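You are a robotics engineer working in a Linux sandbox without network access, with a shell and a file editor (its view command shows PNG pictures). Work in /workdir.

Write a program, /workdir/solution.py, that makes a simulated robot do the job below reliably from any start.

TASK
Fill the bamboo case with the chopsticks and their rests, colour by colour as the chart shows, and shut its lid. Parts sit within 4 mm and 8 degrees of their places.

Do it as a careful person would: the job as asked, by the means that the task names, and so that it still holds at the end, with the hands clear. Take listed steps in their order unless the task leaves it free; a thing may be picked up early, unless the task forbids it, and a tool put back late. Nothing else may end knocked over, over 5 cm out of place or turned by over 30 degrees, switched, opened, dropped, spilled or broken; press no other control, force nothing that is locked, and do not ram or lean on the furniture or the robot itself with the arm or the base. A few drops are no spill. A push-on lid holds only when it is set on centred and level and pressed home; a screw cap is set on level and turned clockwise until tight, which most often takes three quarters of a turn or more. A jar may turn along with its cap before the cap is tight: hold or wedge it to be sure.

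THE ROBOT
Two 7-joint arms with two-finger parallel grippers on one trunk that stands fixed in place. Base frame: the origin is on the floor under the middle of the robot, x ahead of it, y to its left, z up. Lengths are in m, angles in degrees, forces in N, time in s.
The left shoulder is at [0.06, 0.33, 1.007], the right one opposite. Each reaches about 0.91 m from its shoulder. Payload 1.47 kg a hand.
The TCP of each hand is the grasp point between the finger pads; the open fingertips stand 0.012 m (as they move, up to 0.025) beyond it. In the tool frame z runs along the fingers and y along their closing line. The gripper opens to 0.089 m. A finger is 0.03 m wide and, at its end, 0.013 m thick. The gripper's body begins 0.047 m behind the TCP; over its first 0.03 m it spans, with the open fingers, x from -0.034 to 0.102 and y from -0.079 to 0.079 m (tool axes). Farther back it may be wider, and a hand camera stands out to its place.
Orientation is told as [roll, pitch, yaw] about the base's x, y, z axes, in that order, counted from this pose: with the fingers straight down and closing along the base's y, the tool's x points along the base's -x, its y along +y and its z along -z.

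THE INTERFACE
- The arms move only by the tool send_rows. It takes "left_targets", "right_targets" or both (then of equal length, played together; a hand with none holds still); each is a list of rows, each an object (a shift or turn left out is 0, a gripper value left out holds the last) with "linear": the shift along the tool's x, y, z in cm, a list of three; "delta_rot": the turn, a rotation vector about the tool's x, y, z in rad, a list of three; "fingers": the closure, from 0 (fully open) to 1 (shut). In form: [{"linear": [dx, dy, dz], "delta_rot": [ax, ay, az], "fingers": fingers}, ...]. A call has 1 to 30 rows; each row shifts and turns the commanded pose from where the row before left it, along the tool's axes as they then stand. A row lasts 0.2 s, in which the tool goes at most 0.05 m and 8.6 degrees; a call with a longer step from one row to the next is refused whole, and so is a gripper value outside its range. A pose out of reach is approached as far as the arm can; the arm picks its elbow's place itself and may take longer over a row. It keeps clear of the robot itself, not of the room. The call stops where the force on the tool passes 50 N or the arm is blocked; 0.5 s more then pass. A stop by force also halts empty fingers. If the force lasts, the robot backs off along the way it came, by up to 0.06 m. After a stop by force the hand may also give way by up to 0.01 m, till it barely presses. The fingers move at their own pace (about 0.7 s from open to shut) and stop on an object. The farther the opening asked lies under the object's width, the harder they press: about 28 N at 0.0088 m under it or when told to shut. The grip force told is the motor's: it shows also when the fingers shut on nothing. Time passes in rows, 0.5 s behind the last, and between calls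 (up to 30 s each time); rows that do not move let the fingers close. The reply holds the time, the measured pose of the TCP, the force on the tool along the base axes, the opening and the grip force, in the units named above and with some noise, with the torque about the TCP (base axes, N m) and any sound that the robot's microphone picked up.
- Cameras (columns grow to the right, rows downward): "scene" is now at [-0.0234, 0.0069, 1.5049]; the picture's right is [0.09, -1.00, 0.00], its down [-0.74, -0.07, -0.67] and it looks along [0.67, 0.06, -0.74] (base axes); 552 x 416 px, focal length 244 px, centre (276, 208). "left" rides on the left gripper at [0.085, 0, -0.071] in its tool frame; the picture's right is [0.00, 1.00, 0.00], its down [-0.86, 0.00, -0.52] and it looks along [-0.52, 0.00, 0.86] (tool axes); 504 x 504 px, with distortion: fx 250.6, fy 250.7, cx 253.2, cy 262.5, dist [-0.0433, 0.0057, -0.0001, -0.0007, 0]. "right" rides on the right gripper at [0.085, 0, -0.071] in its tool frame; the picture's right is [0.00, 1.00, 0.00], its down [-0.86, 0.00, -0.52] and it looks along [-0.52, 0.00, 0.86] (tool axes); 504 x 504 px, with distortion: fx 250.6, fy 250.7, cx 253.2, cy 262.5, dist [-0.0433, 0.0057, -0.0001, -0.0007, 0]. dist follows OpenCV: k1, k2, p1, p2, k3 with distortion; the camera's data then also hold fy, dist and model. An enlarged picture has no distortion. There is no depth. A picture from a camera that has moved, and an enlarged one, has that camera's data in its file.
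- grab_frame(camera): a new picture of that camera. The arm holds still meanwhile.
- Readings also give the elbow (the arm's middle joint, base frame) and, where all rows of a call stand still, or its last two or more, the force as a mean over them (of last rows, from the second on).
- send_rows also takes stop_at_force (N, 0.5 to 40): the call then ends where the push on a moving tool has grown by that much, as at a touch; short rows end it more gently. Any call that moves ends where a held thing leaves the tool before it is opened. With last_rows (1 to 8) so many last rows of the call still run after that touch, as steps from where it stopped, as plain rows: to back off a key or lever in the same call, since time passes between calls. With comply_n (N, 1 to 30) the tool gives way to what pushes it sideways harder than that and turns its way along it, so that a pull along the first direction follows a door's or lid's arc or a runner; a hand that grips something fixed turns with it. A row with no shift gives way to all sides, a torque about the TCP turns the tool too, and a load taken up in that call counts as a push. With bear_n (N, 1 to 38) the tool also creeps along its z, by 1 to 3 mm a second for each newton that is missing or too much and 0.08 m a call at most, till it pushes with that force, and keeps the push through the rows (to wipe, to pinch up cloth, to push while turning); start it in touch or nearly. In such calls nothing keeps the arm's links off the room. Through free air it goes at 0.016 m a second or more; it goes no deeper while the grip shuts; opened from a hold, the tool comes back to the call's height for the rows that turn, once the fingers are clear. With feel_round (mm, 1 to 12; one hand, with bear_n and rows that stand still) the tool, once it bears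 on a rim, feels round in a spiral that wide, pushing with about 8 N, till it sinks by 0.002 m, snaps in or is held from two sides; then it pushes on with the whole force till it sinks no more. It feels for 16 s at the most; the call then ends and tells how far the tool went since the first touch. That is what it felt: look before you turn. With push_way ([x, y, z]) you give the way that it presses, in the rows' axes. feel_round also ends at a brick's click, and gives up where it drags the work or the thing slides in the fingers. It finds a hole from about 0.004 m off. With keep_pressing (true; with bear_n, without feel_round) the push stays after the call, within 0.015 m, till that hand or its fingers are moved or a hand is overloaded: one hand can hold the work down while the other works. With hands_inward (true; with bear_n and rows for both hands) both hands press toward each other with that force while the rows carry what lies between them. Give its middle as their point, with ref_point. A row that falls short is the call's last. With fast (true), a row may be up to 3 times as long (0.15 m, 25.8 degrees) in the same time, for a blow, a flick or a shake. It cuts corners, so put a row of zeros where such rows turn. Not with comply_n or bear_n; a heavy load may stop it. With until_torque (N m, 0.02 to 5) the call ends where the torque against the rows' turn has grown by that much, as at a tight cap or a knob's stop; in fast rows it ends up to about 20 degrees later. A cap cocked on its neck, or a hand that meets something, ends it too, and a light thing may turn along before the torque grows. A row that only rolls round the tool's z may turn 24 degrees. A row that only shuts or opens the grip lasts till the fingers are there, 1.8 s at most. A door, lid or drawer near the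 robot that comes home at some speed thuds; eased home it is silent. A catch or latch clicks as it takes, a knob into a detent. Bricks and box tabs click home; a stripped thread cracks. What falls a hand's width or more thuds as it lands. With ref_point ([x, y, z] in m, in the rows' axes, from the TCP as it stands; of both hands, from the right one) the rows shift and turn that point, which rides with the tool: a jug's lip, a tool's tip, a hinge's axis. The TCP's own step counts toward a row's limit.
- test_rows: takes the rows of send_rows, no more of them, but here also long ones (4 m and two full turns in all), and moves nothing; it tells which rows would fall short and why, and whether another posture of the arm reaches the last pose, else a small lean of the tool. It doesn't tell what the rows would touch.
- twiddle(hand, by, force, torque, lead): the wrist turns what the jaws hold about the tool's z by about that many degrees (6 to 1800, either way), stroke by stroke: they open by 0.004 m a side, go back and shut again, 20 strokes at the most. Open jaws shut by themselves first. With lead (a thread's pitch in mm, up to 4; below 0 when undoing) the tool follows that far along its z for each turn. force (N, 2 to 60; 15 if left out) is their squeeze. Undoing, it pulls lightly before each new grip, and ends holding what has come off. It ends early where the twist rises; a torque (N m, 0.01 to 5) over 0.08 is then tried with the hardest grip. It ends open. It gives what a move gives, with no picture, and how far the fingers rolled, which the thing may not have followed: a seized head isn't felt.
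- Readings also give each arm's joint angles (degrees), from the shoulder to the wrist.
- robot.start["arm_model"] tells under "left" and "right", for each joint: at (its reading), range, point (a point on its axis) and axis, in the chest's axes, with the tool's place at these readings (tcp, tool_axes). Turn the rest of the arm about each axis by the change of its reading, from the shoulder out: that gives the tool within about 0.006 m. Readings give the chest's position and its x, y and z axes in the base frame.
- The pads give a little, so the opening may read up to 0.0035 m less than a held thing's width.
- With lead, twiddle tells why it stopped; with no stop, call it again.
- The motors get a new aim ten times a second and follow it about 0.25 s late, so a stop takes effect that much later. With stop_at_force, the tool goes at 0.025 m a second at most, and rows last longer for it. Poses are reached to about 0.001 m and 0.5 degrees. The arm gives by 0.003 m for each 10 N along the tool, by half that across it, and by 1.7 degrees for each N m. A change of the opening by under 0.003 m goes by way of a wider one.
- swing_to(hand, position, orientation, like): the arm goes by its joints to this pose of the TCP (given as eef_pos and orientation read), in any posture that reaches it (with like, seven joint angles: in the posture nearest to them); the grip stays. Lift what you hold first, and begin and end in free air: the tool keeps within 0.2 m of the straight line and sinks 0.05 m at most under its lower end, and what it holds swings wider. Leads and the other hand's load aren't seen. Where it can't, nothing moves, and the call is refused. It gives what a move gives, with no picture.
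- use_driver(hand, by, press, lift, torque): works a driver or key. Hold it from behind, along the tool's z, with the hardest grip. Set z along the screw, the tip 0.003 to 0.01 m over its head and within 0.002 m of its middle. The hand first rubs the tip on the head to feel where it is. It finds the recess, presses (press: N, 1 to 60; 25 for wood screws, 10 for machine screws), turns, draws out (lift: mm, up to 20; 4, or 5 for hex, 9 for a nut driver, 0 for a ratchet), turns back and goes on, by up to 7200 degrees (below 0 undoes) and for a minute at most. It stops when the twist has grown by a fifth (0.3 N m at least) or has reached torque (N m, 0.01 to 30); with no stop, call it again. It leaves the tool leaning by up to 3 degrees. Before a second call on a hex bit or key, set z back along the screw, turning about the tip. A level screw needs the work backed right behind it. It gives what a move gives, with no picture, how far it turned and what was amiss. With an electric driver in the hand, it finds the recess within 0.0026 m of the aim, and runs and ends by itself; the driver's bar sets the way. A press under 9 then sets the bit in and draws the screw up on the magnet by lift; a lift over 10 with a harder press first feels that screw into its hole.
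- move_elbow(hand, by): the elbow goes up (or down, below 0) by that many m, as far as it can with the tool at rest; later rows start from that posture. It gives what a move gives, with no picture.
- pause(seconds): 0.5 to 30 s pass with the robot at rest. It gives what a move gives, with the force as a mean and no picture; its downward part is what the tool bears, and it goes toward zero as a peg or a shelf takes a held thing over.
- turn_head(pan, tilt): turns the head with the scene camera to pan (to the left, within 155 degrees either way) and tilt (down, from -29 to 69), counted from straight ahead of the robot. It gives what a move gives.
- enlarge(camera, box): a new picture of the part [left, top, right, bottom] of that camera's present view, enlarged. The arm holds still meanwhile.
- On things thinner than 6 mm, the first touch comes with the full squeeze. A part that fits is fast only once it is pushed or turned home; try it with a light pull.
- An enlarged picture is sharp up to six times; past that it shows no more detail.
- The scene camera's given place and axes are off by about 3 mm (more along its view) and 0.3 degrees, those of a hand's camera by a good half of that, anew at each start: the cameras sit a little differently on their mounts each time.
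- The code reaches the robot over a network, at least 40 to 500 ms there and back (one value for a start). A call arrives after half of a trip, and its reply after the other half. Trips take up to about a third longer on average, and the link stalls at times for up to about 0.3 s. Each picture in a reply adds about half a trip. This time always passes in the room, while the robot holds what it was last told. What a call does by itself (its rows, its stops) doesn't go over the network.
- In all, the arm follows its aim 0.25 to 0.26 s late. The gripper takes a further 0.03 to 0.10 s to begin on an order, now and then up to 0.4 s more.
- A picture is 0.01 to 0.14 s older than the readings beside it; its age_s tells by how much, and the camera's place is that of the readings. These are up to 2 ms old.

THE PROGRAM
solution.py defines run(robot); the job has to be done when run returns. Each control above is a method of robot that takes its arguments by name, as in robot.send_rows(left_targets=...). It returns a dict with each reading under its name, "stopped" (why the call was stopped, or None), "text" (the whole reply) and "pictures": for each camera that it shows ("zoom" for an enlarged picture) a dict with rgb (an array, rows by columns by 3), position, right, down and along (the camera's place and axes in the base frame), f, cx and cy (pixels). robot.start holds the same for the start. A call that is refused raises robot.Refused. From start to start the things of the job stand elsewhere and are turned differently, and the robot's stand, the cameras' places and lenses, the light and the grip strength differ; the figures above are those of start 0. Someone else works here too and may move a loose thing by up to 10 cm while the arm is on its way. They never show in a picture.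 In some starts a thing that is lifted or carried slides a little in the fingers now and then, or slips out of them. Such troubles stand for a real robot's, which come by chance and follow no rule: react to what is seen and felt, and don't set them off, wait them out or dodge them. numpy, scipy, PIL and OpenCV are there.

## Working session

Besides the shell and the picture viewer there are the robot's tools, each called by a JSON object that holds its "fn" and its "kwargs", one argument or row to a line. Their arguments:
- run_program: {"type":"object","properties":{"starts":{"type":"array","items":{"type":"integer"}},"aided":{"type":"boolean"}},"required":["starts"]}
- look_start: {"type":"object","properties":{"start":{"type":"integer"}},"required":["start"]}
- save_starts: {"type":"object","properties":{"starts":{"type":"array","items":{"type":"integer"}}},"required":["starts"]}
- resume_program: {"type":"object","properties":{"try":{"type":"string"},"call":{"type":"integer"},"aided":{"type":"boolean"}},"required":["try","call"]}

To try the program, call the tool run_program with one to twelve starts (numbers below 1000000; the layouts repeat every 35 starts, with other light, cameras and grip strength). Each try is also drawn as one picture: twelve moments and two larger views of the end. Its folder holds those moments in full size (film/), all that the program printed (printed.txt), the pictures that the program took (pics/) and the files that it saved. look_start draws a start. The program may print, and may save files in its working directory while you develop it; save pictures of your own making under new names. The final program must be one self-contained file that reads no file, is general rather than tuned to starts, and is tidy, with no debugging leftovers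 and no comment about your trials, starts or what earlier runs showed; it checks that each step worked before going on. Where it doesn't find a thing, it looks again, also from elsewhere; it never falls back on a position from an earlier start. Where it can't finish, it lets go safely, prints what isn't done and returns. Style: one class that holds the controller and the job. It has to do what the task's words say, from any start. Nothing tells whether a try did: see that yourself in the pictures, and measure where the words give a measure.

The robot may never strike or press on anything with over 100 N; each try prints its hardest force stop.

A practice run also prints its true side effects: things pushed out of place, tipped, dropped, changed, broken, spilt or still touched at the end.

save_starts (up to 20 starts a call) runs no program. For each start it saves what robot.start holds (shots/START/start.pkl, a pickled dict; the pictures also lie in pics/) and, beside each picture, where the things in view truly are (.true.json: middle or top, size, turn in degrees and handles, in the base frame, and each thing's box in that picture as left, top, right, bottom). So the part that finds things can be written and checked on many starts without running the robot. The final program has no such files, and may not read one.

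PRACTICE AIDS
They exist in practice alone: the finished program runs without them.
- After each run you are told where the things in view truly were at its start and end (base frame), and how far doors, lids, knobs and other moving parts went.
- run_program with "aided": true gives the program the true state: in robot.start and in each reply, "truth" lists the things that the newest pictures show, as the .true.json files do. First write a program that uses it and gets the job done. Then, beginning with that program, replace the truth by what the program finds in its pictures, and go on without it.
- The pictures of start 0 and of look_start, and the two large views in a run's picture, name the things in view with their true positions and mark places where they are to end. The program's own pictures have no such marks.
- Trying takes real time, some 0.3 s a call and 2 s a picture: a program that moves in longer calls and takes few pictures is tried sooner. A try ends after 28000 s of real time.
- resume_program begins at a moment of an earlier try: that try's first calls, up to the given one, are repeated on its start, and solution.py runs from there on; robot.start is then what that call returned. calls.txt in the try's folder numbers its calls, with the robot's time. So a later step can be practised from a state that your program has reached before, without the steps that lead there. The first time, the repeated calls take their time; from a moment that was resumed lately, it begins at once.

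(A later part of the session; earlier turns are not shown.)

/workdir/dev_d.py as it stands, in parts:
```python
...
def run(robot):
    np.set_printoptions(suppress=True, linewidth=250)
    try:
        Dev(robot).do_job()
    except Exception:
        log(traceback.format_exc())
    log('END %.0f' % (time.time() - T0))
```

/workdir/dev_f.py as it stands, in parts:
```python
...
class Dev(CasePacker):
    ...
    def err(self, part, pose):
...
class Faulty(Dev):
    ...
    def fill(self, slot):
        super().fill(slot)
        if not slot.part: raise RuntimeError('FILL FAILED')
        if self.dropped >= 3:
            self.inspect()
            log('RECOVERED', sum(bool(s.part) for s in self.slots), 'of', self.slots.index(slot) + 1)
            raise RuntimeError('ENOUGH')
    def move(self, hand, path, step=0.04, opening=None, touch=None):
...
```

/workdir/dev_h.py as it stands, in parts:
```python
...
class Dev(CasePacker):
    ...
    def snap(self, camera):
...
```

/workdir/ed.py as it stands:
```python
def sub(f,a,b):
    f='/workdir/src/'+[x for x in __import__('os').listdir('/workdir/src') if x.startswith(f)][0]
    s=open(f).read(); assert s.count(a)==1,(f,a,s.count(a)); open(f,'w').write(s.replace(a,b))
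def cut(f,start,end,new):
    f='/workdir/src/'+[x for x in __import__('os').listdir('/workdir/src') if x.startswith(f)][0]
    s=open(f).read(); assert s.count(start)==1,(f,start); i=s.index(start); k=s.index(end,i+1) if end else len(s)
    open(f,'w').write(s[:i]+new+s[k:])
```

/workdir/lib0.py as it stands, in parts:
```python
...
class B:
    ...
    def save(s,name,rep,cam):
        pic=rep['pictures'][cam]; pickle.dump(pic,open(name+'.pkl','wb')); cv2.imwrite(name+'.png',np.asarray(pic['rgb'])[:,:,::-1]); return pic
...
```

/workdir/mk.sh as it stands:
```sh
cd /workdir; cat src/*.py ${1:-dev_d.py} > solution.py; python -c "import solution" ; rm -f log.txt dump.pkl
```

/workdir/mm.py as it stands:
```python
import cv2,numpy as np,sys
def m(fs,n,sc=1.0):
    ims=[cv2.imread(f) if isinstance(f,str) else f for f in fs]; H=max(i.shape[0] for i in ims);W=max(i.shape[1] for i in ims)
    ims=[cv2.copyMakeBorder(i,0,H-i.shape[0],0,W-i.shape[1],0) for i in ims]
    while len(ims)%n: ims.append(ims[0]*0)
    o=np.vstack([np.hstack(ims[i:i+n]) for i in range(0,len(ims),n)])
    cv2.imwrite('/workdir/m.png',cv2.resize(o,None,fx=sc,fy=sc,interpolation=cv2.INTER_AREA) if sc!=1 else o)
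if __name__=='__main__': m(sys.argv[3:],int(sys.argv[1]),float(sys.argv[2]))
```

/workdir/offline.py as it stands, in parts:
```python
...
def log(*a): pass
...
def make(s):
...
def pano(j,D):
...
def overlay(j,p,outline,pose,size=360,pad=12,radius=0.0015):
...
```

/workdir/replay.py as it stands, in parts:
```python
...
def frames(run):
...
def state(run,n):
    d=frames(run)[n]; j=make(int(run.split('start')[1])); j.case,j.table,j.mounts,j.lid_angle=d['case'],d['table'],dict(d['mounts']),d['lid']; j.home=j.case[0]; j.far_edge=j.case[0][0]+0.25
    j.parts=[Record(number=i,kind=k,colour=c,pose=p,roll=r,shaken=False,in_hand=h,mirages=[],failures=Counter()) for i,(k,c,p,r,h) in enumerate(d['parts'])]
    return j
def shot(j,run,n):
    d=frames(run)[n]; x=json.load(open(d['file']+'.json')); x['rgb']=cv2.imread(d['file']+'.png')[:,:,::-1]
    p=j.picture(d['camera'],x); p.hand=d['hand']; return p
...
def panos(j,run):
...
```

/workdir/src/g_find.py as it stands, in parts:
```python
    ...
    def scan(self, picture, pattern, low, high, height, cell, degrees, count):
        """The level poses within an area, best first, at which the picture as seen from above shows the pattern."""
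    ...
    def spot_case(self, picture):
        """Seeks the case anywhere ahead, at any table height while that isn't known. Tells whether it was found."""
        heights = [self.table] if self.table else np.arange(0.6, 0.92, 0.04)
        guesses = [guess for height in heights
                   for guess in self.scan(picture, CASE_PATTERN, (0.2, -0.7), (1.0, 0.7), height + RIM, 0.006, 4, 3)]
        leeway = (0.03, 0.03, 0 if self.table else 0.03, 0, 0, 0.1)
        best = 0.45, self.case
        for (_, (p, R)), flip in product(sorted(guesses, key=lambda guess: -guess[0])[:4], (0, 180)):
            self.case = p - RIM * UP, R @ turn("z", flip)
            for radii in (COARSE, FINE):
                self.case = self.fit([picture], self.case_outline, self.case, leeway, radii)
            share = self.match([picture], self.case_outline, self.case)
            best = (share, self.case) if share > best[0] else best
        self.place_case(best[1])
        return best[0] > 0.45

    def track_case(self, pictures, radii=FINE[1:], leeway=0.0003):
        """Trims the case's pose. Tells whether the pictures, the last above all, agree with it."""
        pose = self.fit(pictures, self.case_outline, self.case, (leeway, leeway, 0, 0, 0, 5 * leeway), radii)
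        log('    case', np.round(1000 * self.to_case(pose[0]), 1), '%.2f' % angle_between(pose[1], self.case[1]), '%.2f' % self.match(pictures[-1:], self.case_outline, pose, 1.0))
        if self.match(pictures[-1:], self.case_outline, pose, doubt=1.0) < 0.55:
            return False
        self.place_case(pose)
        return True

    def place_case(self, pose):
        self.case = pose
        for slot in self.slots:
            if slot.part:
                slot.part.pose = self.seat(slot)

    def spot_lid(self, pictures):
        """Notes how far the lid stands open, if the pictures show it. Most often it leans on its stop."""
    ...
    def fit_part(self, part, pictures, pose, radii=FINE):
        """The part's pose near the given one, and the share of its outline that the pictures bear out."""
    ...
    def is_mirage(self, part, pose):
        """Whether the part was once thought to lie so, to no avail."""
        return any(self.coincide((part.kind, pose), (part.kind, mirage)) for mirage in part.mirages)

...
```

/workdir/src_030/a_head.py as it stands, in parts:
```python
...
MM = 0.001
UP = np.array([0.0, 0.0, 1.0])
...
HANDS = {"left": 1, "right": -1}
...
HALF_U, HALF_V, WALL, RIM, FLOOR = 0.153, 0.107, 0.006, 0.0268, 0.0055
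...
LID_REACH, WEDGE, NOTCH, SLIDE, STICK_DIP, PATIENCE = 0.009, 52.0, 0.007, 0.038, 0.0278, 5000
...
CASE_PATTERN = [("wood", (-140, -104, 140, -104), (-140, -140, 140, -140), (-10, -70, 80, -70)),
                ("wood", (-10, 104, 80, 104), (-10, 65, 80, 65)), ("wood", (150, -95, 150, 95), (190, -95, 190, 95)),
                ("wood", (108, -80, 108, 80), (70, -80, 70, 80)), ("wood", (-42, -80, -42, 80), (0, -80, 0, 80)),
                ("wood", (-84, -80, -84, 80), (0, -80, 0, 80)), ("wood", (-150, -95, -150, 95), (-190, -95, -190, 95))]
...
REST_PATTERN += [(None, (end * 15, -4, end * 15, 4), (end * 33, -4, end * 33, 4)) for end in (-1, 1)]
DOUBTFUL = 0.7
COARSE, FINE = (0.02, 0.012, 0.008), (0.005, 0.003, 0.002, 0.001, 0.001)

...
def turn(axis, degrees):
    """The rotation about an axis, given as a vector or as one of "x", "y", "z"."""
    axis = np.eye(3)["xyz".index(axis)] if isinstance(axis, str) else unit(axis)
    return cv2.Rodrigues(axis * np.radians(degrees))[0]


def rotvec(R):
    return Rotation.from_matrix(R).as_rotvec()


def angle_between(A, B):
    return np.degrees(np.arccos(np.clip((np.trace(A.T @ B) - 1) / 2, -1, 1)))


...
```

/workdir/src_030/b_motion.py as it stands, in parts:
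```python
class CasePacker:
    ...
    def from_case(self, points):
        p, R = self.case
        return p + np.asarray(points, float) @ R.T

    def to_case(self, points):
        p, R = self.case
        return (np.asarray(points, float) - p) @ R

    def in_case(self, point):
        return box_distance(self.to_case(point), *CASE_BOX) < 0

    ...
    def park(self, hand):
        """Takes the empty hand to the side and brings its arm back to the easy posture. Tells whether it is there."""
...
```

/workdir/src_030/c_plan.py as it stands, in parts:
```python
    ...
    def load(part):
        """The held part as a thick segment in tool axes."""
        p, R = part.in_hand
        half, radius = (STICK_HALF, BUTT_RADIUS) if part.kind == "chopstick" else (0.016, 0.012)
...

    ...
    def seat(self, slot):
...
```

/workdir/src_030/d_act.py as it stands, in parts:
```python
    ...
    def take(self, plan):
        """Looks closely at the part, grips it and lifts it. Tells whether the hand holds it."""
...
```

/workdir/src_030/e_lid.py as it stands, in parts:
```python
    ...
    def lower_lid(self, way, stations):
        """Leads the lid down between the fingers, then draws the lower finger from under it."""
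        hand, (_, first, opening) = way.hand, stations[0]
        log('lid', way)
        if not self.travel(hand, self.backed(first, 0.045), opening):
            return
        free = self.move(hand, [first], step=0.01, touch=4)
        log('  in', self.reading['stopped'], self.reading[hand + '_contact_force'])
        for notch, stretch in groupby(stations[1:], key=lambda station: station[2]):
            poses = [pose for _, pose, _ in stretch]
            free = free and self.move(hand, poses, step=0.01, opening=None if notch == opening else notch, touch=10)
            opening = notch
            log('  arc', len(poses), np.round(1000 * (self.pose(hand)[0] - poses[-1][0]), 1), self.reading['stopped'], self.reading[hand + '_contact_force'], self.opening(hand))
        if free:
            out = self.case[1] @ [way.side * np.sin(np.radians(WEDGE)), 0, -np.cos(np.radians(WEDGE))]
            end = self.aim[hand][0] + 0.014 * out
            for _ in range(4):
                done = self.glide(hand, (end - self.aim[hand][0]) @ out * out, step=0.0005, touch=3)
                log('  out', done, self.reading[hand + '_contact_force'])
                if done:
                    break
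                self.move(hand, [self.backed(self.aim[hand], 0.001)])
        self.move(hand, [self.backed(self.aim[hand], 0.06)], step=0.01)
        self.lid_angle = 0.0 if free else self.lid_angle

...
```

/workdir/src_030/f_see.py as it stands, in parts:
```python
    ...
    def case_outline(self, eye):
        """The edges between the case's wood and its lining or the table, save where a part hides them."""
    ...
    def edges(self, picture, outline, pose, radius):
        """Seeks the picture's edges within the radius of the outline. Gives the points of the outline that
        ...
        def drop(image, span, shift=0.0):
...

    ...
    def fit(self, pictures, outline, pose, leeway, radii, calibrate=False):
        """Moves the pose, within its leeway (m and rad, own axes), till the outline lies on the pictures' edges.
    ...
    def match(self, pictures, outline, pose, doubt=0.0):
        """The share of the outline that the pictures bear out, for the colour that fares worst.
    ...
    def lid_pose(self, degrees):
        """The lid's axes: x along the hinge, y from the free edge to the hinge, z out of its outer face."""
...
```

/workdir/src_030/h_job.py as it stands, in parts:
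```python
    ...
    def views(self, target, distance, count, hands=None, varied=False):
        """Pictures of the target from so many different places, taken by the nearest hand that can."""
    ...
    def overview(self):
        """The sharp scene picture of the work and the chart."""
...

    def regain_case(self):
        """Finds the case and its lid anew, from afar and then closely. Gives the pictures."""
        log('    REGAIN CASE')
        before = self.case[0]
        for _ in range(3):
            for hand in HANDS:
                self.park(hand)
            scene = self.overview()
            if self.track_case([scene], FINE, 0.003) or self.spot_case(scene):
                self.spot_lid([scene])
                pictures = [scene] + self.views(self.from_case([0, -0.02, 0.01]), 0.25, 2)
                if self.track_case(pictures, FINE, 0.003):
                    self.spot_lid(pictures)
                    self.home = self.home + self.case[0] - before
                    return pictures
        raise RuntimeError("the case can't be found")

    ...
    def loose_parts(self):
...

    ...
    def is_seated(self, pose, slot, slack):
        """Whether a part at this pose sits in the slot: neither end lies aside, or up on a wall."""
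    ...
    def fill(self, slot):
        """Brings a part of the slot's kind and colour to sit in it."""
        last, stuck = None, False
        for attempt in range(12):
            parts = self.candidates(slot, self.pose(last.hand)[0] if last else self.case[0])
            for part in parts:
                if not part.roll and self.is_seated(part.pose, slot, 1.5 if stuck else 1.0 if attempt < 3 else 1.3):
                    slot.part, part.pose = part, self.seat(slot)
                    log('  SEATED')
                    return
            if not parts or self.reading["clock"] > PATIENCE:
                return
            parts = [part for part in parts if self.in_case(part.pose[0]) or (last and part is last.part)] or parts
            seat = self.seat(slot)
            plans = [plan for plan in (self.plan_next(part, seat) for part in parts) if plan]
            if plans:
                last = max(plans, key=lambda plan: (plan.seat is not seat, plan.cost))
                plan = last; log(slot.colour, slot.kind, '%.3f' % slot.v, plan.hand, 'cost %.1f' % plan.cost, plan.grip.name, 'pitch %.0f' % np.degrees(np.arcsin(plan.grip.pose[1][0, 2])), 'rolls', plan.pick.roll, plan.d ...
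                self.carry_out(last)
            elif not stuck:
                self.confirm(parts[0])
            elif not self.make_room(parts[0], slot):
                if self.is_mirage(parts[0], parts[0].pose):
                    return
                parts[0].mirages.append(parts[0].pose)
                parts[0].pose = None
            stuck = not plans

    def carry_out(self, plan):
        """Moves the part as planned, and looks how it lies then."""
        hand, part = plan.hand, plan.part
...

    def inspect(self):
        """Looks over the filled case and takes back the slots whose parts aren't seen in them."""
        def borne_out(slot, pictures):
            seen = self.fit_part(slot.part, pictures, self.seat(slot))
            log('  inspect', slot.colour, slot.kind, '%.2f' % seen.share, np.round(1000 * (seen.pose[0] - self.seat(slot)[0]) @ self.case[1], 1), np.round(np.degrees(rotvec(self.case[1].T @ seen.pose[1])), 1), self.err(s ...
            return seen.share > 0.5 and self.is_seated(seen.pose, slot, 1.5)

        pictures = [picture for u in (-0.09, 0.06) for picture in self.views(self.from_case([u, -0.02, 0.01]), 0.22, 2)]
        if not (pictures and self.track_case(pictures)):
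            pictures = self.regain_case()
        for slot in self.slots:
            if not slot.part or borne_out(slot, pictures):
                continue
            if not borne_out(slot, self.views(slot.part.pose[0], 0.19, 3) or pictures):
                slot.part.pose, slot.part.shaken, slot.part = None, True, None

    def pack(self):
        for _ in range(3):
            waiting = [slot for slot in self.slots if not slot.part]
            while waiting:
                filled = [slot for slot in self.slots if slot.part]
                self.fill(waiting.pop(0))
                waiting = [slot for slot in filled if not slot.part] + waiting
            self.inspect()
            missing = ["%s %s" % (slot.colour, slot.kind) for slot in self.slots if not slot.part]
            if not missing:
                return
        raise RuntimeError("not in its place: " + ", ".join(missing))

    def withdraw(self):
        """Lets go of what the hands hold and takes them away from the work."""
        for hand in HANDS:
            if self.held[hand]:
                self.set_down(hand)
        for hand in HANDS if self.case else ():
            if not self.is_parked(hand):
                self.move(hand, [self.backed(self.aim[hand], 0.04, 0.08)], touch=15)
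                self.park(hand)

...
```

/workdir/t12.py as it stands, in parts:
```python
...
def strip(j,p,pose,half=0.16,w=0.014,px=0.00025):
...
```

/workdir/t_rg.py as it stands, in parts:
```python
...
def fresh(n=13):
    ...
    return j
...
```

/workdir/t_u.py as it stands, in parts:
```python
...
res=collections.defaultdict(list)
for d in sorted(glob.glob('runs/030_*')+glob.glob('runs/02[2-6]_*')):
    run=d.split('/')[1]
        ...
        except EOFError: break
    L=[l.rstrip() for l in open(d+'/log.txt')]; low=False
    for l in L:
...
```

```bash
cd /workdir && cat > t_full.py <<'E'
from replay import *
import os
def filled(s,n):
    j=make(s); j.far_edge=0.85
    for sl in j.slots[:n]:
        p=[p for p in j.loose_parts() if (p.kind,p.colour)==(sl.kind,sl.colour)][0]; sl.part=p; p.pose=j.seat(sl)
    return j
def frame(j,run,f):
    x=json.load(open(sorted(glob.glob(f'runs/{run}/pics/*_scene.json'),key=num)[-1])); x['rgb']=cv2.imread(f)[:,:,::-1]
    return pano(j,{'scene':x})
if __name__=='__main__':
    out=[]
    for d in sorted(glob.glob('runs/02[3-7]_*')+glob.glob('runs/03[01]_*')):
        run=d.split('/')[1]; s=int(run.split('start')[1])
        if not glob.glob(d+'/pics/*_scene.json') or not glob.glob(d+'/film/*'): continue
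        for f in sorted(glob.glob(d+'/film/*.png'))[7:11]:
            j=filled(s,15); P=frame(j,run,f)
            pose=j.fit([P],j.case_outline,j.case,(0.003,0.003,0,0,0,0.015),FINE)
            m=j.match([P],j.case_outline,pose); lid=j.match([P],j.lid_outline,j.lid_pose(120))
            if m>0.6 and lid>0.4: out.append((run,f,pose,m)); print(f,'%.2f %.2f'%(m,lid))
    pickle.dump(out,open('full.pkl','wb')); print(len(out))
    ims=[]
    for run,f,pose,m in out:
        j=filled(int(run.split('start')[1]),15); ims.append(overlay(j,frame(j,run,f),j.case_outline,pose,200))
    while len(ims)%8: ims.append(ims[0]*0)
    cv2.imwrite('m.png',np.vstack([np.hstack(ims[i:i+8]) for i in range(0,len(ims),8)]))
E
python t_full.py | tail -3
```

```text
0Traceback (most recent call last):
  File "/workdir/t_full.py", line 26, in <module>
    cv2.imwrite('m.png',np.vstack([np.hstack(ims[i:i+8]) for i in range(0,len(ims),8)]))
                        ~~~~~~~~~^^^^^^^^^^^^^^^^^^^^^^^^^^^^^^^^^^^^^^^^^^^^^^^^^^^^^^
    return _nx.concatenate(arrs, 0, dtype=dtype, casting=casting)
           ~~~~~~~~~~~~~~~^^^^^^^^^^^^^^^^^^^^^^^^^^^^^^^^^^^^^^^
ValueError: need at least one array to concatenate
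```

View /workdir/m.png

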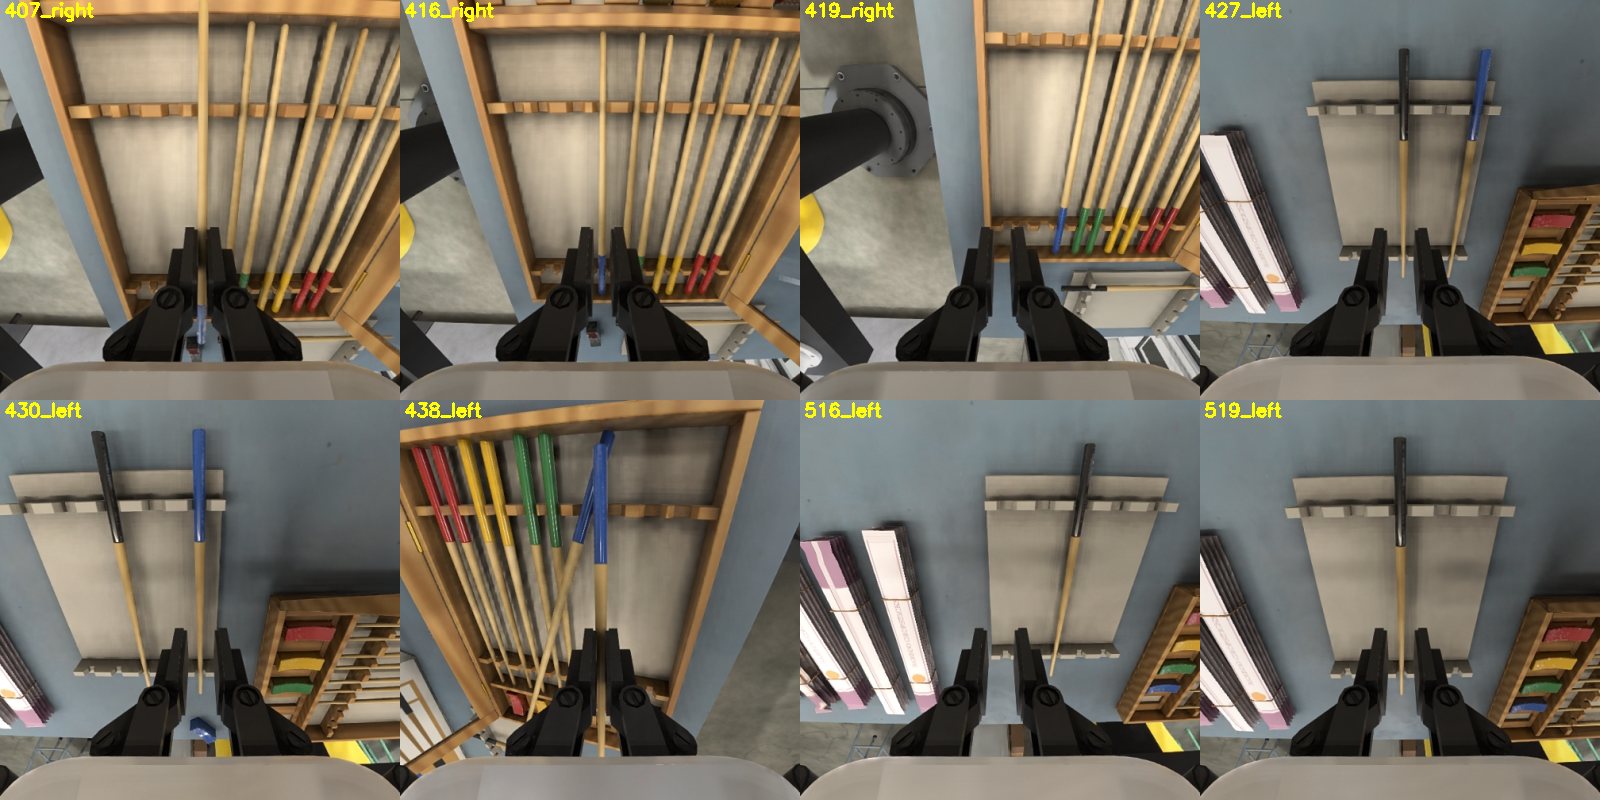

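```bash
cd /workdir && cat > t_acc.py <<'E'
from replay import *
rng=np.random.default_rng(0)
def shares(j,P,pose):
    def part(axis): return lambda eye:[q for q in j.case_outline(eye) if abs(q[1][axis])>0.5]
    out=[]
    for o in (j.case_outline,part(0),part(1)):
        E=j.edges(P,o,pose,0.0015); good=abs(E.miss)<np.maximum(0.001*np.linalg.norm(E.gradient,axis=1),1.0); out+= [good.sum(),len(good)]
    return out
rows=[]
for d in sorted(glob.glob('runs/030_*'))[int(sys.argv[1])::2]:
    run=d.split('/')[1]; D=frames(run); L=open(d+'/log.txt').read().split('\n')
    ns=[int(a.split('#')[1]) for a,b in zip(L,L[1:]) if '      #' in a and b.startswith('    case')]
    for n in ns:
        if not D[n]['file'] or n<12: continue
        held=any(p[4] is not None for p in D[n]['parts'])
        j=state(run,n); P=shot(j,run,n); true=j.case; poses=[q.pose for q in j.parts]
        for k in range(6):
            a=rng.uniform(0,6.3); r=rng.uniform(0.004,0.1) if k else 0
            if k in(1,2): a=np.pi/2*rng.integers(4)+rng.normal(0,0.1); r=rng.uniform(0.004,0.06)
            dR=turn('z',rng.normal(0,3) if k else 0); c=true[0]+true[1]@[r*np.cos(a),r*np.sin(a),0],dR@true[1]
            j.case=true
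            for q,x in zip(j.parts,poses): q.pose=x and ((c[0]+dR@(x[0]-true[0]),dR@x[1]) if j.in_case(x[0]) and x[0][2]<0.765 else x)
            j.case=c
            for mode,(radii,lee) in enumerate(((FINE[1:],0.0003),(FINE,0.003))):
                pose=j.fit([P],j.case_outline,c,(lee,lee,0,0,0,5*lee),radii)
                rows.append([int(run[-4:]),n,held,k,mode,np.linalg.norm(pose[0]-true[0]),angle_between(pose[1],true[1])]+shares(j,P,pose))
np.save(f'acc{sys.argv[1]}.npy',np.array(rows,float))
E
(python t_acc.py 0 &  python t_acc.py 1; wait); cat > t_acc2.py <<'E'
import numpy as np
A=np.vstack([np.load(f'acc{i}.npy') for i in (0,1)])
def sh(g,n,m=16): return (g+np.maximum(m-n,0))/np.maximum(n,m)
allm=sh(A[:,7],A[:,8]); u=sh(A[:,9],A[:,10]); v=sh(A[:,11],A[:,12])
for held in (1,0):
    H=A[:,2]==held; T=H&(A[:,3]==0)&(A[:,4]==0); W=H&(A[:,5]>0.003)
    print('held',held,T.sum(),W.sum())
    for name,x in (('all',allm),('along u',u),('along v',v),('min',np.minimum(u,v))):
        print(name,'true pct',np.percentile(x[T],[0,1,5,25,50]).round(2),'wrong pct',np.percentile(x[W],[90,99,99.7,100]).round(2))
    print('counts',np.percentile(A[T,10],[0,5,50]),np.percentile(A[T,12],[0,5,50]))
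    for th in (0.4,0.45,0.5,0.55):
        ok=(allm>=0.55)&(np.minimum(u,v)>=th); print(th,'rej',(~ok[T]).sum(),'acc',ok[W].sum(),'old acc',(allm[W]>=0.55).sum(),'old rej',(allm[T]<0.55).sum())
E
python t_acc2.py
```

```text
held 1 191 1877
all true pct [0.11 0.66 0.87 0.95 0.98] wrong pct [0.58 0.95 1.   1.  ]
along u true pct [0.61 0.69 0.87 1.   1.  ] wrong pct [0.94 1.   1.   1.  ]
along v true pct [0.1  0.67 0.82 0.94 1.  ] wrong pct [0.88 1.   1.   1.  ]
min true pct [0.1  0.57 0.81 0.93 0.96] wrong pct [0.5  0.94 1.   1.  ]
counts [ 0.  0. 24.] [ 3.  7. 21.]
0.4 rej 2 acc 180 old acc 214 old rej 2
0.45 rej 2 acc 166 old acc 214 old rej 2
0.5 rej 2 acc 163 old acc 214 old rej 2
0.55 rej 2 acc 147 old acc 214 old rej 2
held 0 215 2086
all true pct [0.72 0.77 0.83 0.93 0.97] wrong pct [0.57 0.87 0.96 1.  ]
along u true pct [0.28 0.59 0.77 0.94 1.  ] wrong pct [0.81 1.   1.   1.  ]
along v true pct [0.56 0.73 0.84 0.92 0.98] wrong pct [0.75 1.   1.   1.  ]
min true pct [0.28 0.57 0.75 0.89 0.94] wrong pct [0.4  0.81 0.94 1.  ]
counts [ 4. 17. 35.] [14. 20. 42.]
0.4 rej 1 acc 159 old acc 232 old rej 0
0.45 rej 1 acc 142 old acc 232 old rej 0
0.5 rej 1 acc 123 old acc 232 old rej 0
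0.55 rej 1 acc 109 old acc 232 old rej 0
```

```bash
cd /workdir && cat > t_acc2.py <<'E'
import numpy as np
A=np.vstack([np.load(f'acc{i}.npy') for i in (0,1)])
def sh(g,n,m=16): return (g+np.maximum(m-n,0))/np.maximum(n,m)
allm=sh(A[:,7],A[:,8]); u=sh(A[:,9],A[:,10],8); v=sh(A[:,11],A[:,12],8); mn=np.minimum(u,v)
for held in (1,0):
  for mode in (0,1):
    H=(A[:,2]==held)&(A[:,4]==mode); T=H&(A[:,3]==0); W=H&(A[:,5]>0.004)
    print('held',held,'mode',mode,T.sum(),W.sum(),'few points',(A[T,8]<16).sum(),(A[T,10]<4).sum(),(A[T,12]<4).sum())
    for a,b in ((0.55,0),(0.55,0.45),(0.65,0),(0.65,0.5),(0.7,0),(0.7,0.5),(0.7,0.6),(0.75,0)):
        ok=(allm>=a)&(mn>=b); print('   ',a,b,'rej',(~ok[T]).sum(),'acc',ok[W].sum(),'of which few',(ok&W&((A[:,10]<4)|(A[:,12]<4))).sum(),end=';')
    print()
T=(A[:,3]==0)&(A[:,4]==0)&(allm<0.75); print(A[T][:,[0,1,2,7,8,9,10,11,12]].astype(int))
E
python t_acc2.py
```

```text
held 1 mode 0 191 950 few points 13 22 1
    0.55 0 rej 2 acc 27 of which few 11;    0.55 0.45 rej 2 acc 17 of which few 7;    0.65 0 rej 2 acc 13 of which few 5;    0.65 0.5 rej 2 acc 12 of which few 5;    0.7 0 rej 2 acc 10 of which few 5;    0.7 0.5 rej 2 acc 9 of which few 5;    0.7 0.6 rej 2 acc 8 of which few 5;    0.75 0 rej 3 acc 9 of which few 5;
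held 1 mode 1 191 914 few points 20 23 12
    0.55 0 rej 0 acc 179 of which few 47;    0.55 0.45 rej 0 acc 107 of which few 40;    0.65 0 rej 0 acc 117 of which few 38;    0.65 0.5 rej 0 acc 89 of which few 35;    0.7 0 rej 1 acc 94 of which few 34;    0.7 0.5 rej 1 acc 82 of which few 34;    0.7 0.6 rej 1 acc 74 of which few 32;    0.75 0 rej 3 acc 78 of which few 34;
held 0 mode 0 215 1066 few points 0 0 0
    0.55 0 rej 0 acc 23 of which few 1;    0.55 0.45 rej 1 acc 14 of which few 1;    0.65 0 rej 0 acc 13 of which few 0;    0.65 0.5 rej 1 acc 11 of which few 0;    0.7 0 rej 0 acc 10 of which few 0;    0.7 0.5 rej 1 acc 8 of which few 0;    0.7 0.6 rej 4 acc 6 of which few 0;    0.75 0 rej 1 acc 5 of which few 0;
held 0 mode 1 215 1004 few points 0 8 0
    0.55 0 rej 0 acc 204 of which few 8;    0.55 0.45 rej 0 acc 113 of which few 8;    0.65 0 rej 0 acc 115 of which few 6;    0.65 0.5 rej 1 acc 77 of which few 6;    0.7 0 rej 0 acc 88 of which few 6;    0.7 0.5 rej 1 acc 72 of which few 6;    0.7 0.6 rej 4 acc 59 of which few 6;    0.75 0 rej 0 acc 64 of which few 6;
[[2032   21    0   38   53    5   18   33   35]
 [2032   79    1   28   39   17   28   11   11]
 [2033   98    1    3   27    1    6    2   21]
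 [2033   99    1    5   27    1    6    4   21]]
```

```bash
cd /workdir && python - <<'E'
import glob,re,numpy as np
v=[]
for f in sorted(glob.glob('runs/02[3-9]*/log.txt')+glob.glob('runs/030*/log.txt')):
    L=[l.rstrip() for l in open(f) if '      #' not in l]
    for i,l in enumerate(L):
        if l.startswith('    case'):
            m=float(l.split()[-1]); v.append(m)
            if 0.55<=m<0.72: print(f.split('/')[1][:3],f.split('/')[1][-4:],l.strip(),'| prev:',L[i-1].strip()[:25],'| next:',L[i+1].strip()[:50])
v=np.array(v); print(len(v),np.histogram(v,[0,.4,.55,.6,.65,.7,.75,.8,1.01])[0])
E
```

```text
023 1107 case [ 0.  -0.2 -0. ] 0.03 0.61 | prev: lifted 0.0161 [-0.1, -0.4 | next: creep [ 0.7 -0.6  2. ] [0.9, -0.4, 0.9] True
023 1115 case [-0.2  0.   0. ] 0.01 0.70 | prev: lowered [0.8 0.6 0.8] [-0 | next: examine blue chopstick 0.98 0.97 0 [ 1.6 -0.  -2.5
023 1116 case [-0.  0.  0.] 0.02 0.68 | prev: lifted 0.0161 [-0.3, -0.2 | next: creep [ 0.5 -0.1  3. ] [-0.7, 0.7, 0.3] True
023 1117 case [ 0.8  0.6 -0. ] 0.01 0.65 | prev: swung [-10.6, 8.9, -6.8,  | next: examine red rest 0.65 0.76 0 [12.   0.4  0.3] [ 0.
023 1117 case [-0.1  0.3 -0. ] 0.06 0.61 | prev: swung [-6.8, 9.0, -11.0,  | next: examine red rest 0.60 0.65 0 [-0.2 -0.7  0. ] [-0.
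023 1117 case [ 2.2 -2.  -0. ] 0.37 0.57 | prev: REGAIN CASE | next: lid 120.0 0.31
023 1118 case [ 0.1 -0.4  0. ] 0.05 0.58 | prev: lifted 0.016 [0.1, -0.5,  | next: creep [ 0.4 -0.7 -0.6] [0.6, 0.4, -0.1] False
030 2032 case [-0.1 -0.   0. ] 0.09 0.71 | prev: lowered [-0.4 -0.3 -0.8]  | next: examine red chopstick 1.00 1.00 0 [ 2.2  1.  -0.5]
1443 [   2    2    2    2    2    6   25 1402]
```

```bash
cd /workdir && cat ed.py && python - <<'E'
from ed import *
sub('g','''        heights = [self.table] if self.table else np.arange(0.6, 0.92, 0.04)
        guesses = [guess for height in heights
                   for guess in self.scan(picture, CASE_PATTERN, (0.2, -0.7), (1.0, 0.7), height + RIM, 0.006, 4, 3)]
        leeway = (0.03, 0.03, 0 if self.table else 0.03, 0, 0, 0.1)
        best = 0.45, self.case
        for (_, (p, R)), flip in product(sorted(guesses, key=lambda guess: -guess[0])[:4], (0, 180)):
            self.case = p - RIM * UP, R @ turn("z", flip)
            for radii in (COARSE, FINE):
                self.case = self.fit([picture], self.case_outline, self.case, leeway, radii)
            share''','''        heights = [self.table] if self.table else np.arange(0.6, 0.92, 0.04)
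        pattern = CASE_PATTERN + [(slot.colour, *((a, slot.v / MM, b, slot.v / MM) for a, b in PACKED_SPANS[slot.kind]))
                                  for slot in self.slots if slot.part]
        peaks = [peak for height in heights
                 for peak in self.scan(picture, pattern, (0.2, -0.7), (1.0, 0.7), height + RIM, 0.006, 4, 3)]
        guesses = [(p - RIM * UP, R @ turn("z", flip))
                   for _, (p, R) in sorted(peaks, key=lambda peak: -peak[0])[:4] for flip in (0, 180)]
        if self.home is not None:
            guesses = [self.case] + [guess for guess in guesses if angle_between(guess[1], self.case[1]) < 60]
        leeway = (0.03, 0.03, 0 if self.table else 0.03, 0, 0, 0.1)
        best = 0.45, self.case
        for guess in guesses:
            self.place_case(guess)
            for radii in (COARSE, FINE):
                self.place_case(self.fit([picture], self.case_outline, self.case, leeway, radii))
            share''')
sub('a','''DOUBTFUL = 0.7
''','''PACKED_SPANS = {"chopstick": ((92, 138), (-20, 40)), "rest": ((-132, -102), (-20, 40))}
DOUBTFUL = 0.7
''')
sub('g','doubt=1.0) < 0.55','doubt=1.0) < 0.65')
E
cat > t_rg3.py <<'E'
from t_rg import *
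rng=np.random.default_rng(1)
j=fresh(); S=list(panos(j,run)); true=(np.array([0.589,0.101,0.74]),turn('z',-87.3))
for n in (13,6,0):
  for k in range(3):
    j=fresh(n); a=rng.uniform(0,6.3); r=rng.uniform(0.02,0.1); j.place_case((true[0]+[r*np.cos(a),r*np.sin(a),0],true[1]@turn('z',rng.normal(0,8))))
    t0=time.time(); ok=j.spot_case(S[-1]); print(n,ok,np.round(1000*(j.case[0]-true[0])),'%.1f'%angle_between(j.case[1],true[1]),'%.1fs'%(time.time()-t0))
  pattern = CASE_PATTERN + [(slot.colour, *((a, slot.v / MM, b, slot.v / MM) for a, b in PACKED_SPANS[slot.kind])) for slot in j.slots if slot.part]
  print([(round(float(g),2),np.round(p[:2],3),round(yaw(R))) for g,(p,R) in j.scan(S[-1],pattern,(0.2,-0.7),(1.0,0.7),j.table+RIM,0.006,4,5)])
for n in (509,542,451):
    j=fresh(13 if n>500 else 10); j.place_case((true[0]+[0.05,-0.05,0],true[1])); print(n,j.spot_case(load(j,run,n)),j.case[0]*1000,yaw(j.case[1]))
E
python t_rg3.py
```

```text
def sub(f,a,b):
    f='/workdir/src/'+[x for x in __import__('os').listdir('/workdir/src') if x.startswith(f)][0]
    s=open(f).read(); assert s.count(a)==1,(f,a,s.count(a)); open(f,'w').write(s.replace(a,b))
def cut(f,start,end,new):
    f='/workdir/src/'+[x for x in __import__('os').listdir('/workdir/src') if x.startswith(f)][0]
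    s=open(f).read(); assert s.count(start)==1,(f,start); i=s.index(start); k=s.index(end,i+1) if end else len(s)
    open(f,'w').write(s[:i]+new+s[k:])
13 True [ 0. -1. -0.] 0.0 1.3s
13 True [ 0. -1. -0.] 0.0 1.3s
13 True [ 0. -1. -0.] 0.0 1.3s
[(0.31, array([0.58, 0.1 ]), -88), (0.09, array([0.61, 0.32]), -112), (0.08, array([0.58, 0.34]), -92), (0.07, array([0.57, 0.3 ]), -84), (0.07, array([0.54, 0.33]), -72)]
6 True [ 0. -1. -0.] 0.0 1.2s
6 True [ 0. -1. -0.] 0.0 1.1s
6 True [ 0. -1. -0.] 0.0 1.2s
[(0.33, array([0.58, 0.1 ]), -88), (0.15, array([0.61, 0.32]), -112), (0.14, array([0.58, 0.06]), -84), (0.1, array([0.51, 0.31]), -60), (0.1, array([0.68, 0.07]), 72)]
0 False [12. 39.  0.] 0.1 0.7s
0 False [-11.  58.   0.] 8.1 0.7s
0 False [ 76. -17.   0.] 1.4 0.7s
[(0.3, array([0.57, 0.09]), 0), (0.22, array([0.57, 0.05]), 0), (0.21, array([0.6 , 0.03]), 124), (0.21, array([ 0.76, -0.05]), 20), (0.2, array([0.56, 0.14]), 12)]
509 False [639.  51. 740.] -87.3
542 True [589.29 101.88 740.  ] -86.94535532138696
451 True [597.58 134.25 740.  ] -89.18437150969811
```

```bash
cd /workdir && python - <<'E'
from ed import *
sub('h','''        for _ in range(3):
            for hand in HANDS:
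                self.park(hand)
            scene = self.overview()
            if self.track_case([scene], FINE, 0.003) or self.spot_case(scene):
                self.spot_lid([scene])
''','''        for count in range(4):
            for hand in HANDS:
                self.park(hand)
            scene = self.overview()
            afar = self.views(self.from_case([0, -0.04, 0.01]), 0.33, count) if count > 1 else []
            if any(self.spot_case(picture) for picture in afar + [scene]):
                self.spot_lid([scene])
''')
sub('h','''        """Brings a part of the slot's kind and colour to sit in it."""
''','''        """Brings a part of the slot's kind and colour to sit in it, unless another part that has left its slot
        turns out to come first. Tells whether either is so."""
''')
sub('h','''                    log('  SEATED')
                    return
            if not parts or self.reading["clock"] > PATIENCE:
                return
''','''                    log('  SEATED')
                    return True
            if not parts or self.reading["clock"] > PATIENCE:
                return False
            if attempt % 4 == 3 and not self.inspect():
                return True
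''')
sub('h','''                if self.is_mirage(parts[0], parts[0].pose):
                    return
''','''                if self.is_mirage(parts[0], parts[0].pose):
                    return False
''')
sub('h','''            stuck = not plans

''','''            stuck = not plans
        return False

''')
cut('h','    def inspect(self):','    def withdraw','''    def inspect(self):
        """Looks over the case and takes back the slots whose parts aren't seen in them. Tells whether all are."""
        def borne_out(slot, pictures):
            seen = self.fit_part(slot.part, pictures, self.seat(slot))
            log('  inspect', slot.colour, slot.kind, '%.2f' % seen.share, np.round(1000 * (seen.pose[0] - self.seat(slot)[0]) @ self.case[1], 1), np.round(np.degrees(rotvec(self.case[1].T @ seen.pose[1])), 1), self.err(slot.part, self.seat(slot)))
            return seen.share > 0.5 and self.is_seated(seen.pose, slot, 1.5)

        pictures = [picture for u in (-0.09, 0.06) for picture in self.views(self.from_case([u, -0.02, 0.01]), 0.22, 2)]
        if not (pictures and self.track_case(pictures)):
            pictures = self.regain_case()
        filled = [slot for slot in self.slots if slot.part]
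        for slot in filled:
            if not (borne_out(slot, pictures) or borne_out(slot, self.views(slot.part.pose[0], 0.19, 3) or pictures)):
                slot.part.pose, slot.part.shaken, slot.part = None, True, None
        return all(slot.part for slot in filled)

    def pack(self):
        for _ in range(3):
            given_up = []
            while waiting := [slot for slot in self.slots if not slot.part and slot not in given_up]:
                if not self.fill(waiting[0]):
                    given_up.append(waiting[0])
            if self.inspect() and not given_up:
                return
        missing = ["%s %s" % (slot.colour, slot.kind) for slot in self.slots if not slot.part]
        raise RuntimeError("not in its place: " + ", ".join(missing))

''')
E
cat dev_f.py
```

```text
import time, traceback, pickle
_DUMP = open('dump.pkl', 'wb')
T0 = time.time()
_LOG = open('log.txt', 'w')
def log(*a):
    print(*a, file=_LOG, flush=True)

def sound(r):
    return [l for l in r['text'].split('\n') if 'heard' in l.lower()]

class Dev(CasePacker):
    things = []
    count = 0
    def snap(self, camera):
        r = self.robot.grab_frame(camera=camera)
        t = r.get('truth') or []
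        self.things = t['things'] if isinstance(t, dict) else t
        p = self.picture(camera, r["pictures"][camera])
        pickle.dump(dict(n=self.count, camera=camera, eye=p.eye, hand=p.hand, case=self.case, table=self.table, mounts=dict(self.mounts), lid=self.lid_angle,
                         parts=[(q.kind, q.colour, q.pose, q.roll, q.in_hand if self.held.get(camera) is q else None) for q in self.parts], things=self.things), _DUMP); _DUMP.flush()
        log('      #%d' % self.count); self.count += 1
        return p
    def err(self, part, pose):
        name = part.colour + (' chopstick' if part.kind == 'chopstick' else ' chopstick rest')
        c = [t for t in self.things if t['name'] == name]
        if not c: return ''
        t = min(c, key=lambda t: np.linalg.norm(np.array(t['centre']) - pose[0]))
        y = np.degrees(np.arctan2(pose[1][1, 0], pose[1][0, 0]))
        return 'TRUE-est %s yaw %.1f tilt %s z %s' % (np.round(1000 * (np.array(t['centre']) - pose[0]) @ level_axes(pose[1][:, 0]), 1), (t['yaw'] - y + 90) % 180 - 90, t['tilt'], t['foot_top_z'])


class Faulty(Dev):
    armed = False
    def put(self, plan):
        if not hasattr(self, 'rng'):
            self.rng = np.random.default_rng(int(1e6 * self.case[0][0]) % 100000); self.begin = self.rng.choice([0, 0, 5]); self.hit = set()
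        self.armed = (self.dropped < 3 and plan.part.number not in self.hit and sum(bool(s.part) for s in self.slots) >= self.begin
                      and self.rng.random() < (0.8 if plan.part.kind == 'rest' else 0.3))
        if self.armed: self.hit.add(plan.part.number)
        return super().put(plan)
    dropped = 0
    def fill(self, slot):
        super().fill(slot)
        if not slot.part: raise RuntimeError('FILL FAILED')
        if self.dropped >= 3:
            self.inspect()
            log('RECOVERED', sum(bool(s.part) for s in self.slots), 'of', self.slots.index(slot) + 1)
            raise RuntimeError('ENOUGH')
    def move(self, hand, path, step=0.04, opening=None, touch=None):
        if not (self.armed and self.held[hand]):
            return super().move(hand, path, step, opening, touch)
        self.armed = False; self.dropped += 1
        rows = self.rows(self.aim[hand], path, step, 8.0)
        k = int(self.rng.integers(len(rows)))
        rows[k]['fingers'] = 0.6
        rows = rows[:k + 3]
        for first in range(-(-len(rows) % 30), len(rows), 30):
            self.reading = self.robot.send_rows(**{hand + "_targets": rows[max(first, 0):first + 30]})
        log('    INJECTED at', k, np.round(self.pose(hand)[0], 3), sound(self.reading))
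        self.set_fingers(hand, 0.0)
        self.aim[hand] = self.pose(hand)
        self.reading['stopped'] = 'the held thing left the tool'
        return False

def run(robot):
    np.set_printoptions(suppress=True, linewidth=250)
    try:
        Faulty(robot).do_job()
    except Exception:
        log(traceback.format_exc())
    log('END %.0f' % (time.time() - T0))
```

```bash
cd /workdir && python - <<'E'
from ed import *
sub('e','''        free = self.move(hand, [first], step=0.01, touch=4)
''','''        log('  lid view', self.probe(hand))
        free = self.move(hand, [first], step=0.01, touch=4)
''')
s=open('dev_d.py').read()
probe='''    def probe(self, hand):
        P = [self.snap(hand)]
        return 'case %.2f lid %.2f' % (self.match(P, self.case_outline, self.case, 1.0), self.match(P, self.lid_outline, self.lid_pose(self.lid_angle), 1.0))
'''
for f in ('dev_d.py','dev_f.py','dev_g.py','dev_h.py'):
    t=open(f).read()
    if 'def probe' not in t and '    def err(' in t: open(f,'w').write(t.replace('    def err(',probe+'    def err(',1))
s=open('dev_d.py').read(); i=s.index('def run(')
open('dev_j.py','w').write(s[:i]+'''
class Faulty(Dev):
    rng = None
    def setup(self):
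        if self.rng is None:
            self.rng = np.random.default_rng(int(1e6 * self.case[0][0]) % 100000)
            self.moves = {int(self.rng.integers(1, 9)), int(self.rng.integers(10, 16))}
            self.stray = int(self.rng.choice([0, 1, 3, 4, 6, 7, 9, 10]))
            log('SETUP', self.moves, self.stray)
    def shove(self):
        n = sum(bool(s.part) for s in self.slots)
        if n in self.moves:
            self.moves.discard(n)
            a, r = self.rng.uniform(0, 6.3), self.rng.uniform(0.015, 0.06)
            shift = np.array([r * np.cos(a), r * np.sin(a), 0]); d = self.rng.normal(0, 4)
            self.home = self.home + shift
            self.place_case((self.case[0] + shift, turn('z', d) @ self.case[1]))
            log('    INJECTED SHOVE at', n, np.round(1000 * shift), '%.1f' % d)
            return True
    def put(self, plan):
        anchor = self.to_case(plan.drop.pose[0]), self.case[1].T @ plan.drop.pose[1]
        if self.in_case(plan.drop.pose[0]) and self.shove():
            plan.drop.pose = self.from_case(anchor[0]), self.case[1] @ anchor[1]
        return super().put(plan)
    def shut_lid(self):
        self.shove()
        return super().shut_lid()
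    def carry_out(self, plan):
        self.setup()
        n = sum(bool(s.part) for s in self.slots)
        if n == self.stray and plan.part.kind == 'chopstick' and self.in_case(plan.drop.pose[0]) and n not in self.moves:
            p, R = plan.drop.pose
            S = turn('z', self.rng.uniform(-16, 16)) @ R
            q = p + 0.012 * UP - 0.003 * R[:, 0] - self.rng.uniform(0.015, 0.035) * R[:, 1]
            old, plan.drop.pose = plan.drop.pose, (q, S)
            if self.take(plan) and self.put(plan):
                self.stray = -1
                log('    INJECTED STRAY', plan.part.colour)
                plan.part.pose, plan.part.shaken = plan.seat, False
            return
        return super().carry_out(plan)

'''+s[i:].replace('Dev(robot)','Faulty(robot)'))
E
sh mk.sh dev_j.py; cat sm.py
```

```text
# summary of a run's logs
import re,sys,glob,numpy as np
def vs(l): return [np.array([float(x) for x in m.replace(',',' ').split()]) for m in re.findall(r'\[([-\d., e+]+)\]',l)]
for f in sorted(glob.glob(f'runs/{sys.argv[1]}_start*/log.txt')):
    L=[l.rstrip() for l in open(f) if not l.startswith('      ')]; s=f.split('start')[1].split('/')[0]; o=[]; cur='-'; n=0
    for i,l in enumerate(L):
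        if re.match(r'(red|yellow|green|blue|black) ',l):
            w=l.split(); new=w[0]+w[1][0]+w[2]
            if new==cur: o.append('again:'+w[0]+w[1][0]+('/stop' if 'STOPOVER' in prev else ''))
            cur=new; prev=l; n=0
        if l.startswith('    lifted'): n=-1
        if l.startswith('    creep') and n<0:
            n-=1
            if n==-3: o.append('feel:'+cur)
        if l.startswith('    examine') and 'TRUE' in l:
            v=vs(l); top=v[-1][1]
            if n<0 and top>0.7645: o.append('HIGH:'+cur)
            if n==0 and (np.linalg.norm(v[0])>6 or float(l.split()[3])<0.55): o.append('MOVED?:'+cur)
        for k in ('PUT BACK','NO ROUTE','MOVE FAILED','SEARCH','REGAIN','CLOSER','SOUND','GONE','ROOM','DRAG','Traceback','NOT DONE','MIRAGE','OUT OF REACH','TROUBLE','INJECTED','ROLL','RECOVERED','FILL FAILED'):
            if k in l: o.append(k)
    out=[]
    for x in o:
        if out and out[-1][0]==x: out[-1][1]+=1
        else: out.append([x,1])
    print(s,L[-1],' '.join(x+('*%d'%k if k>1 else '') for x,k in out)[:700])
```

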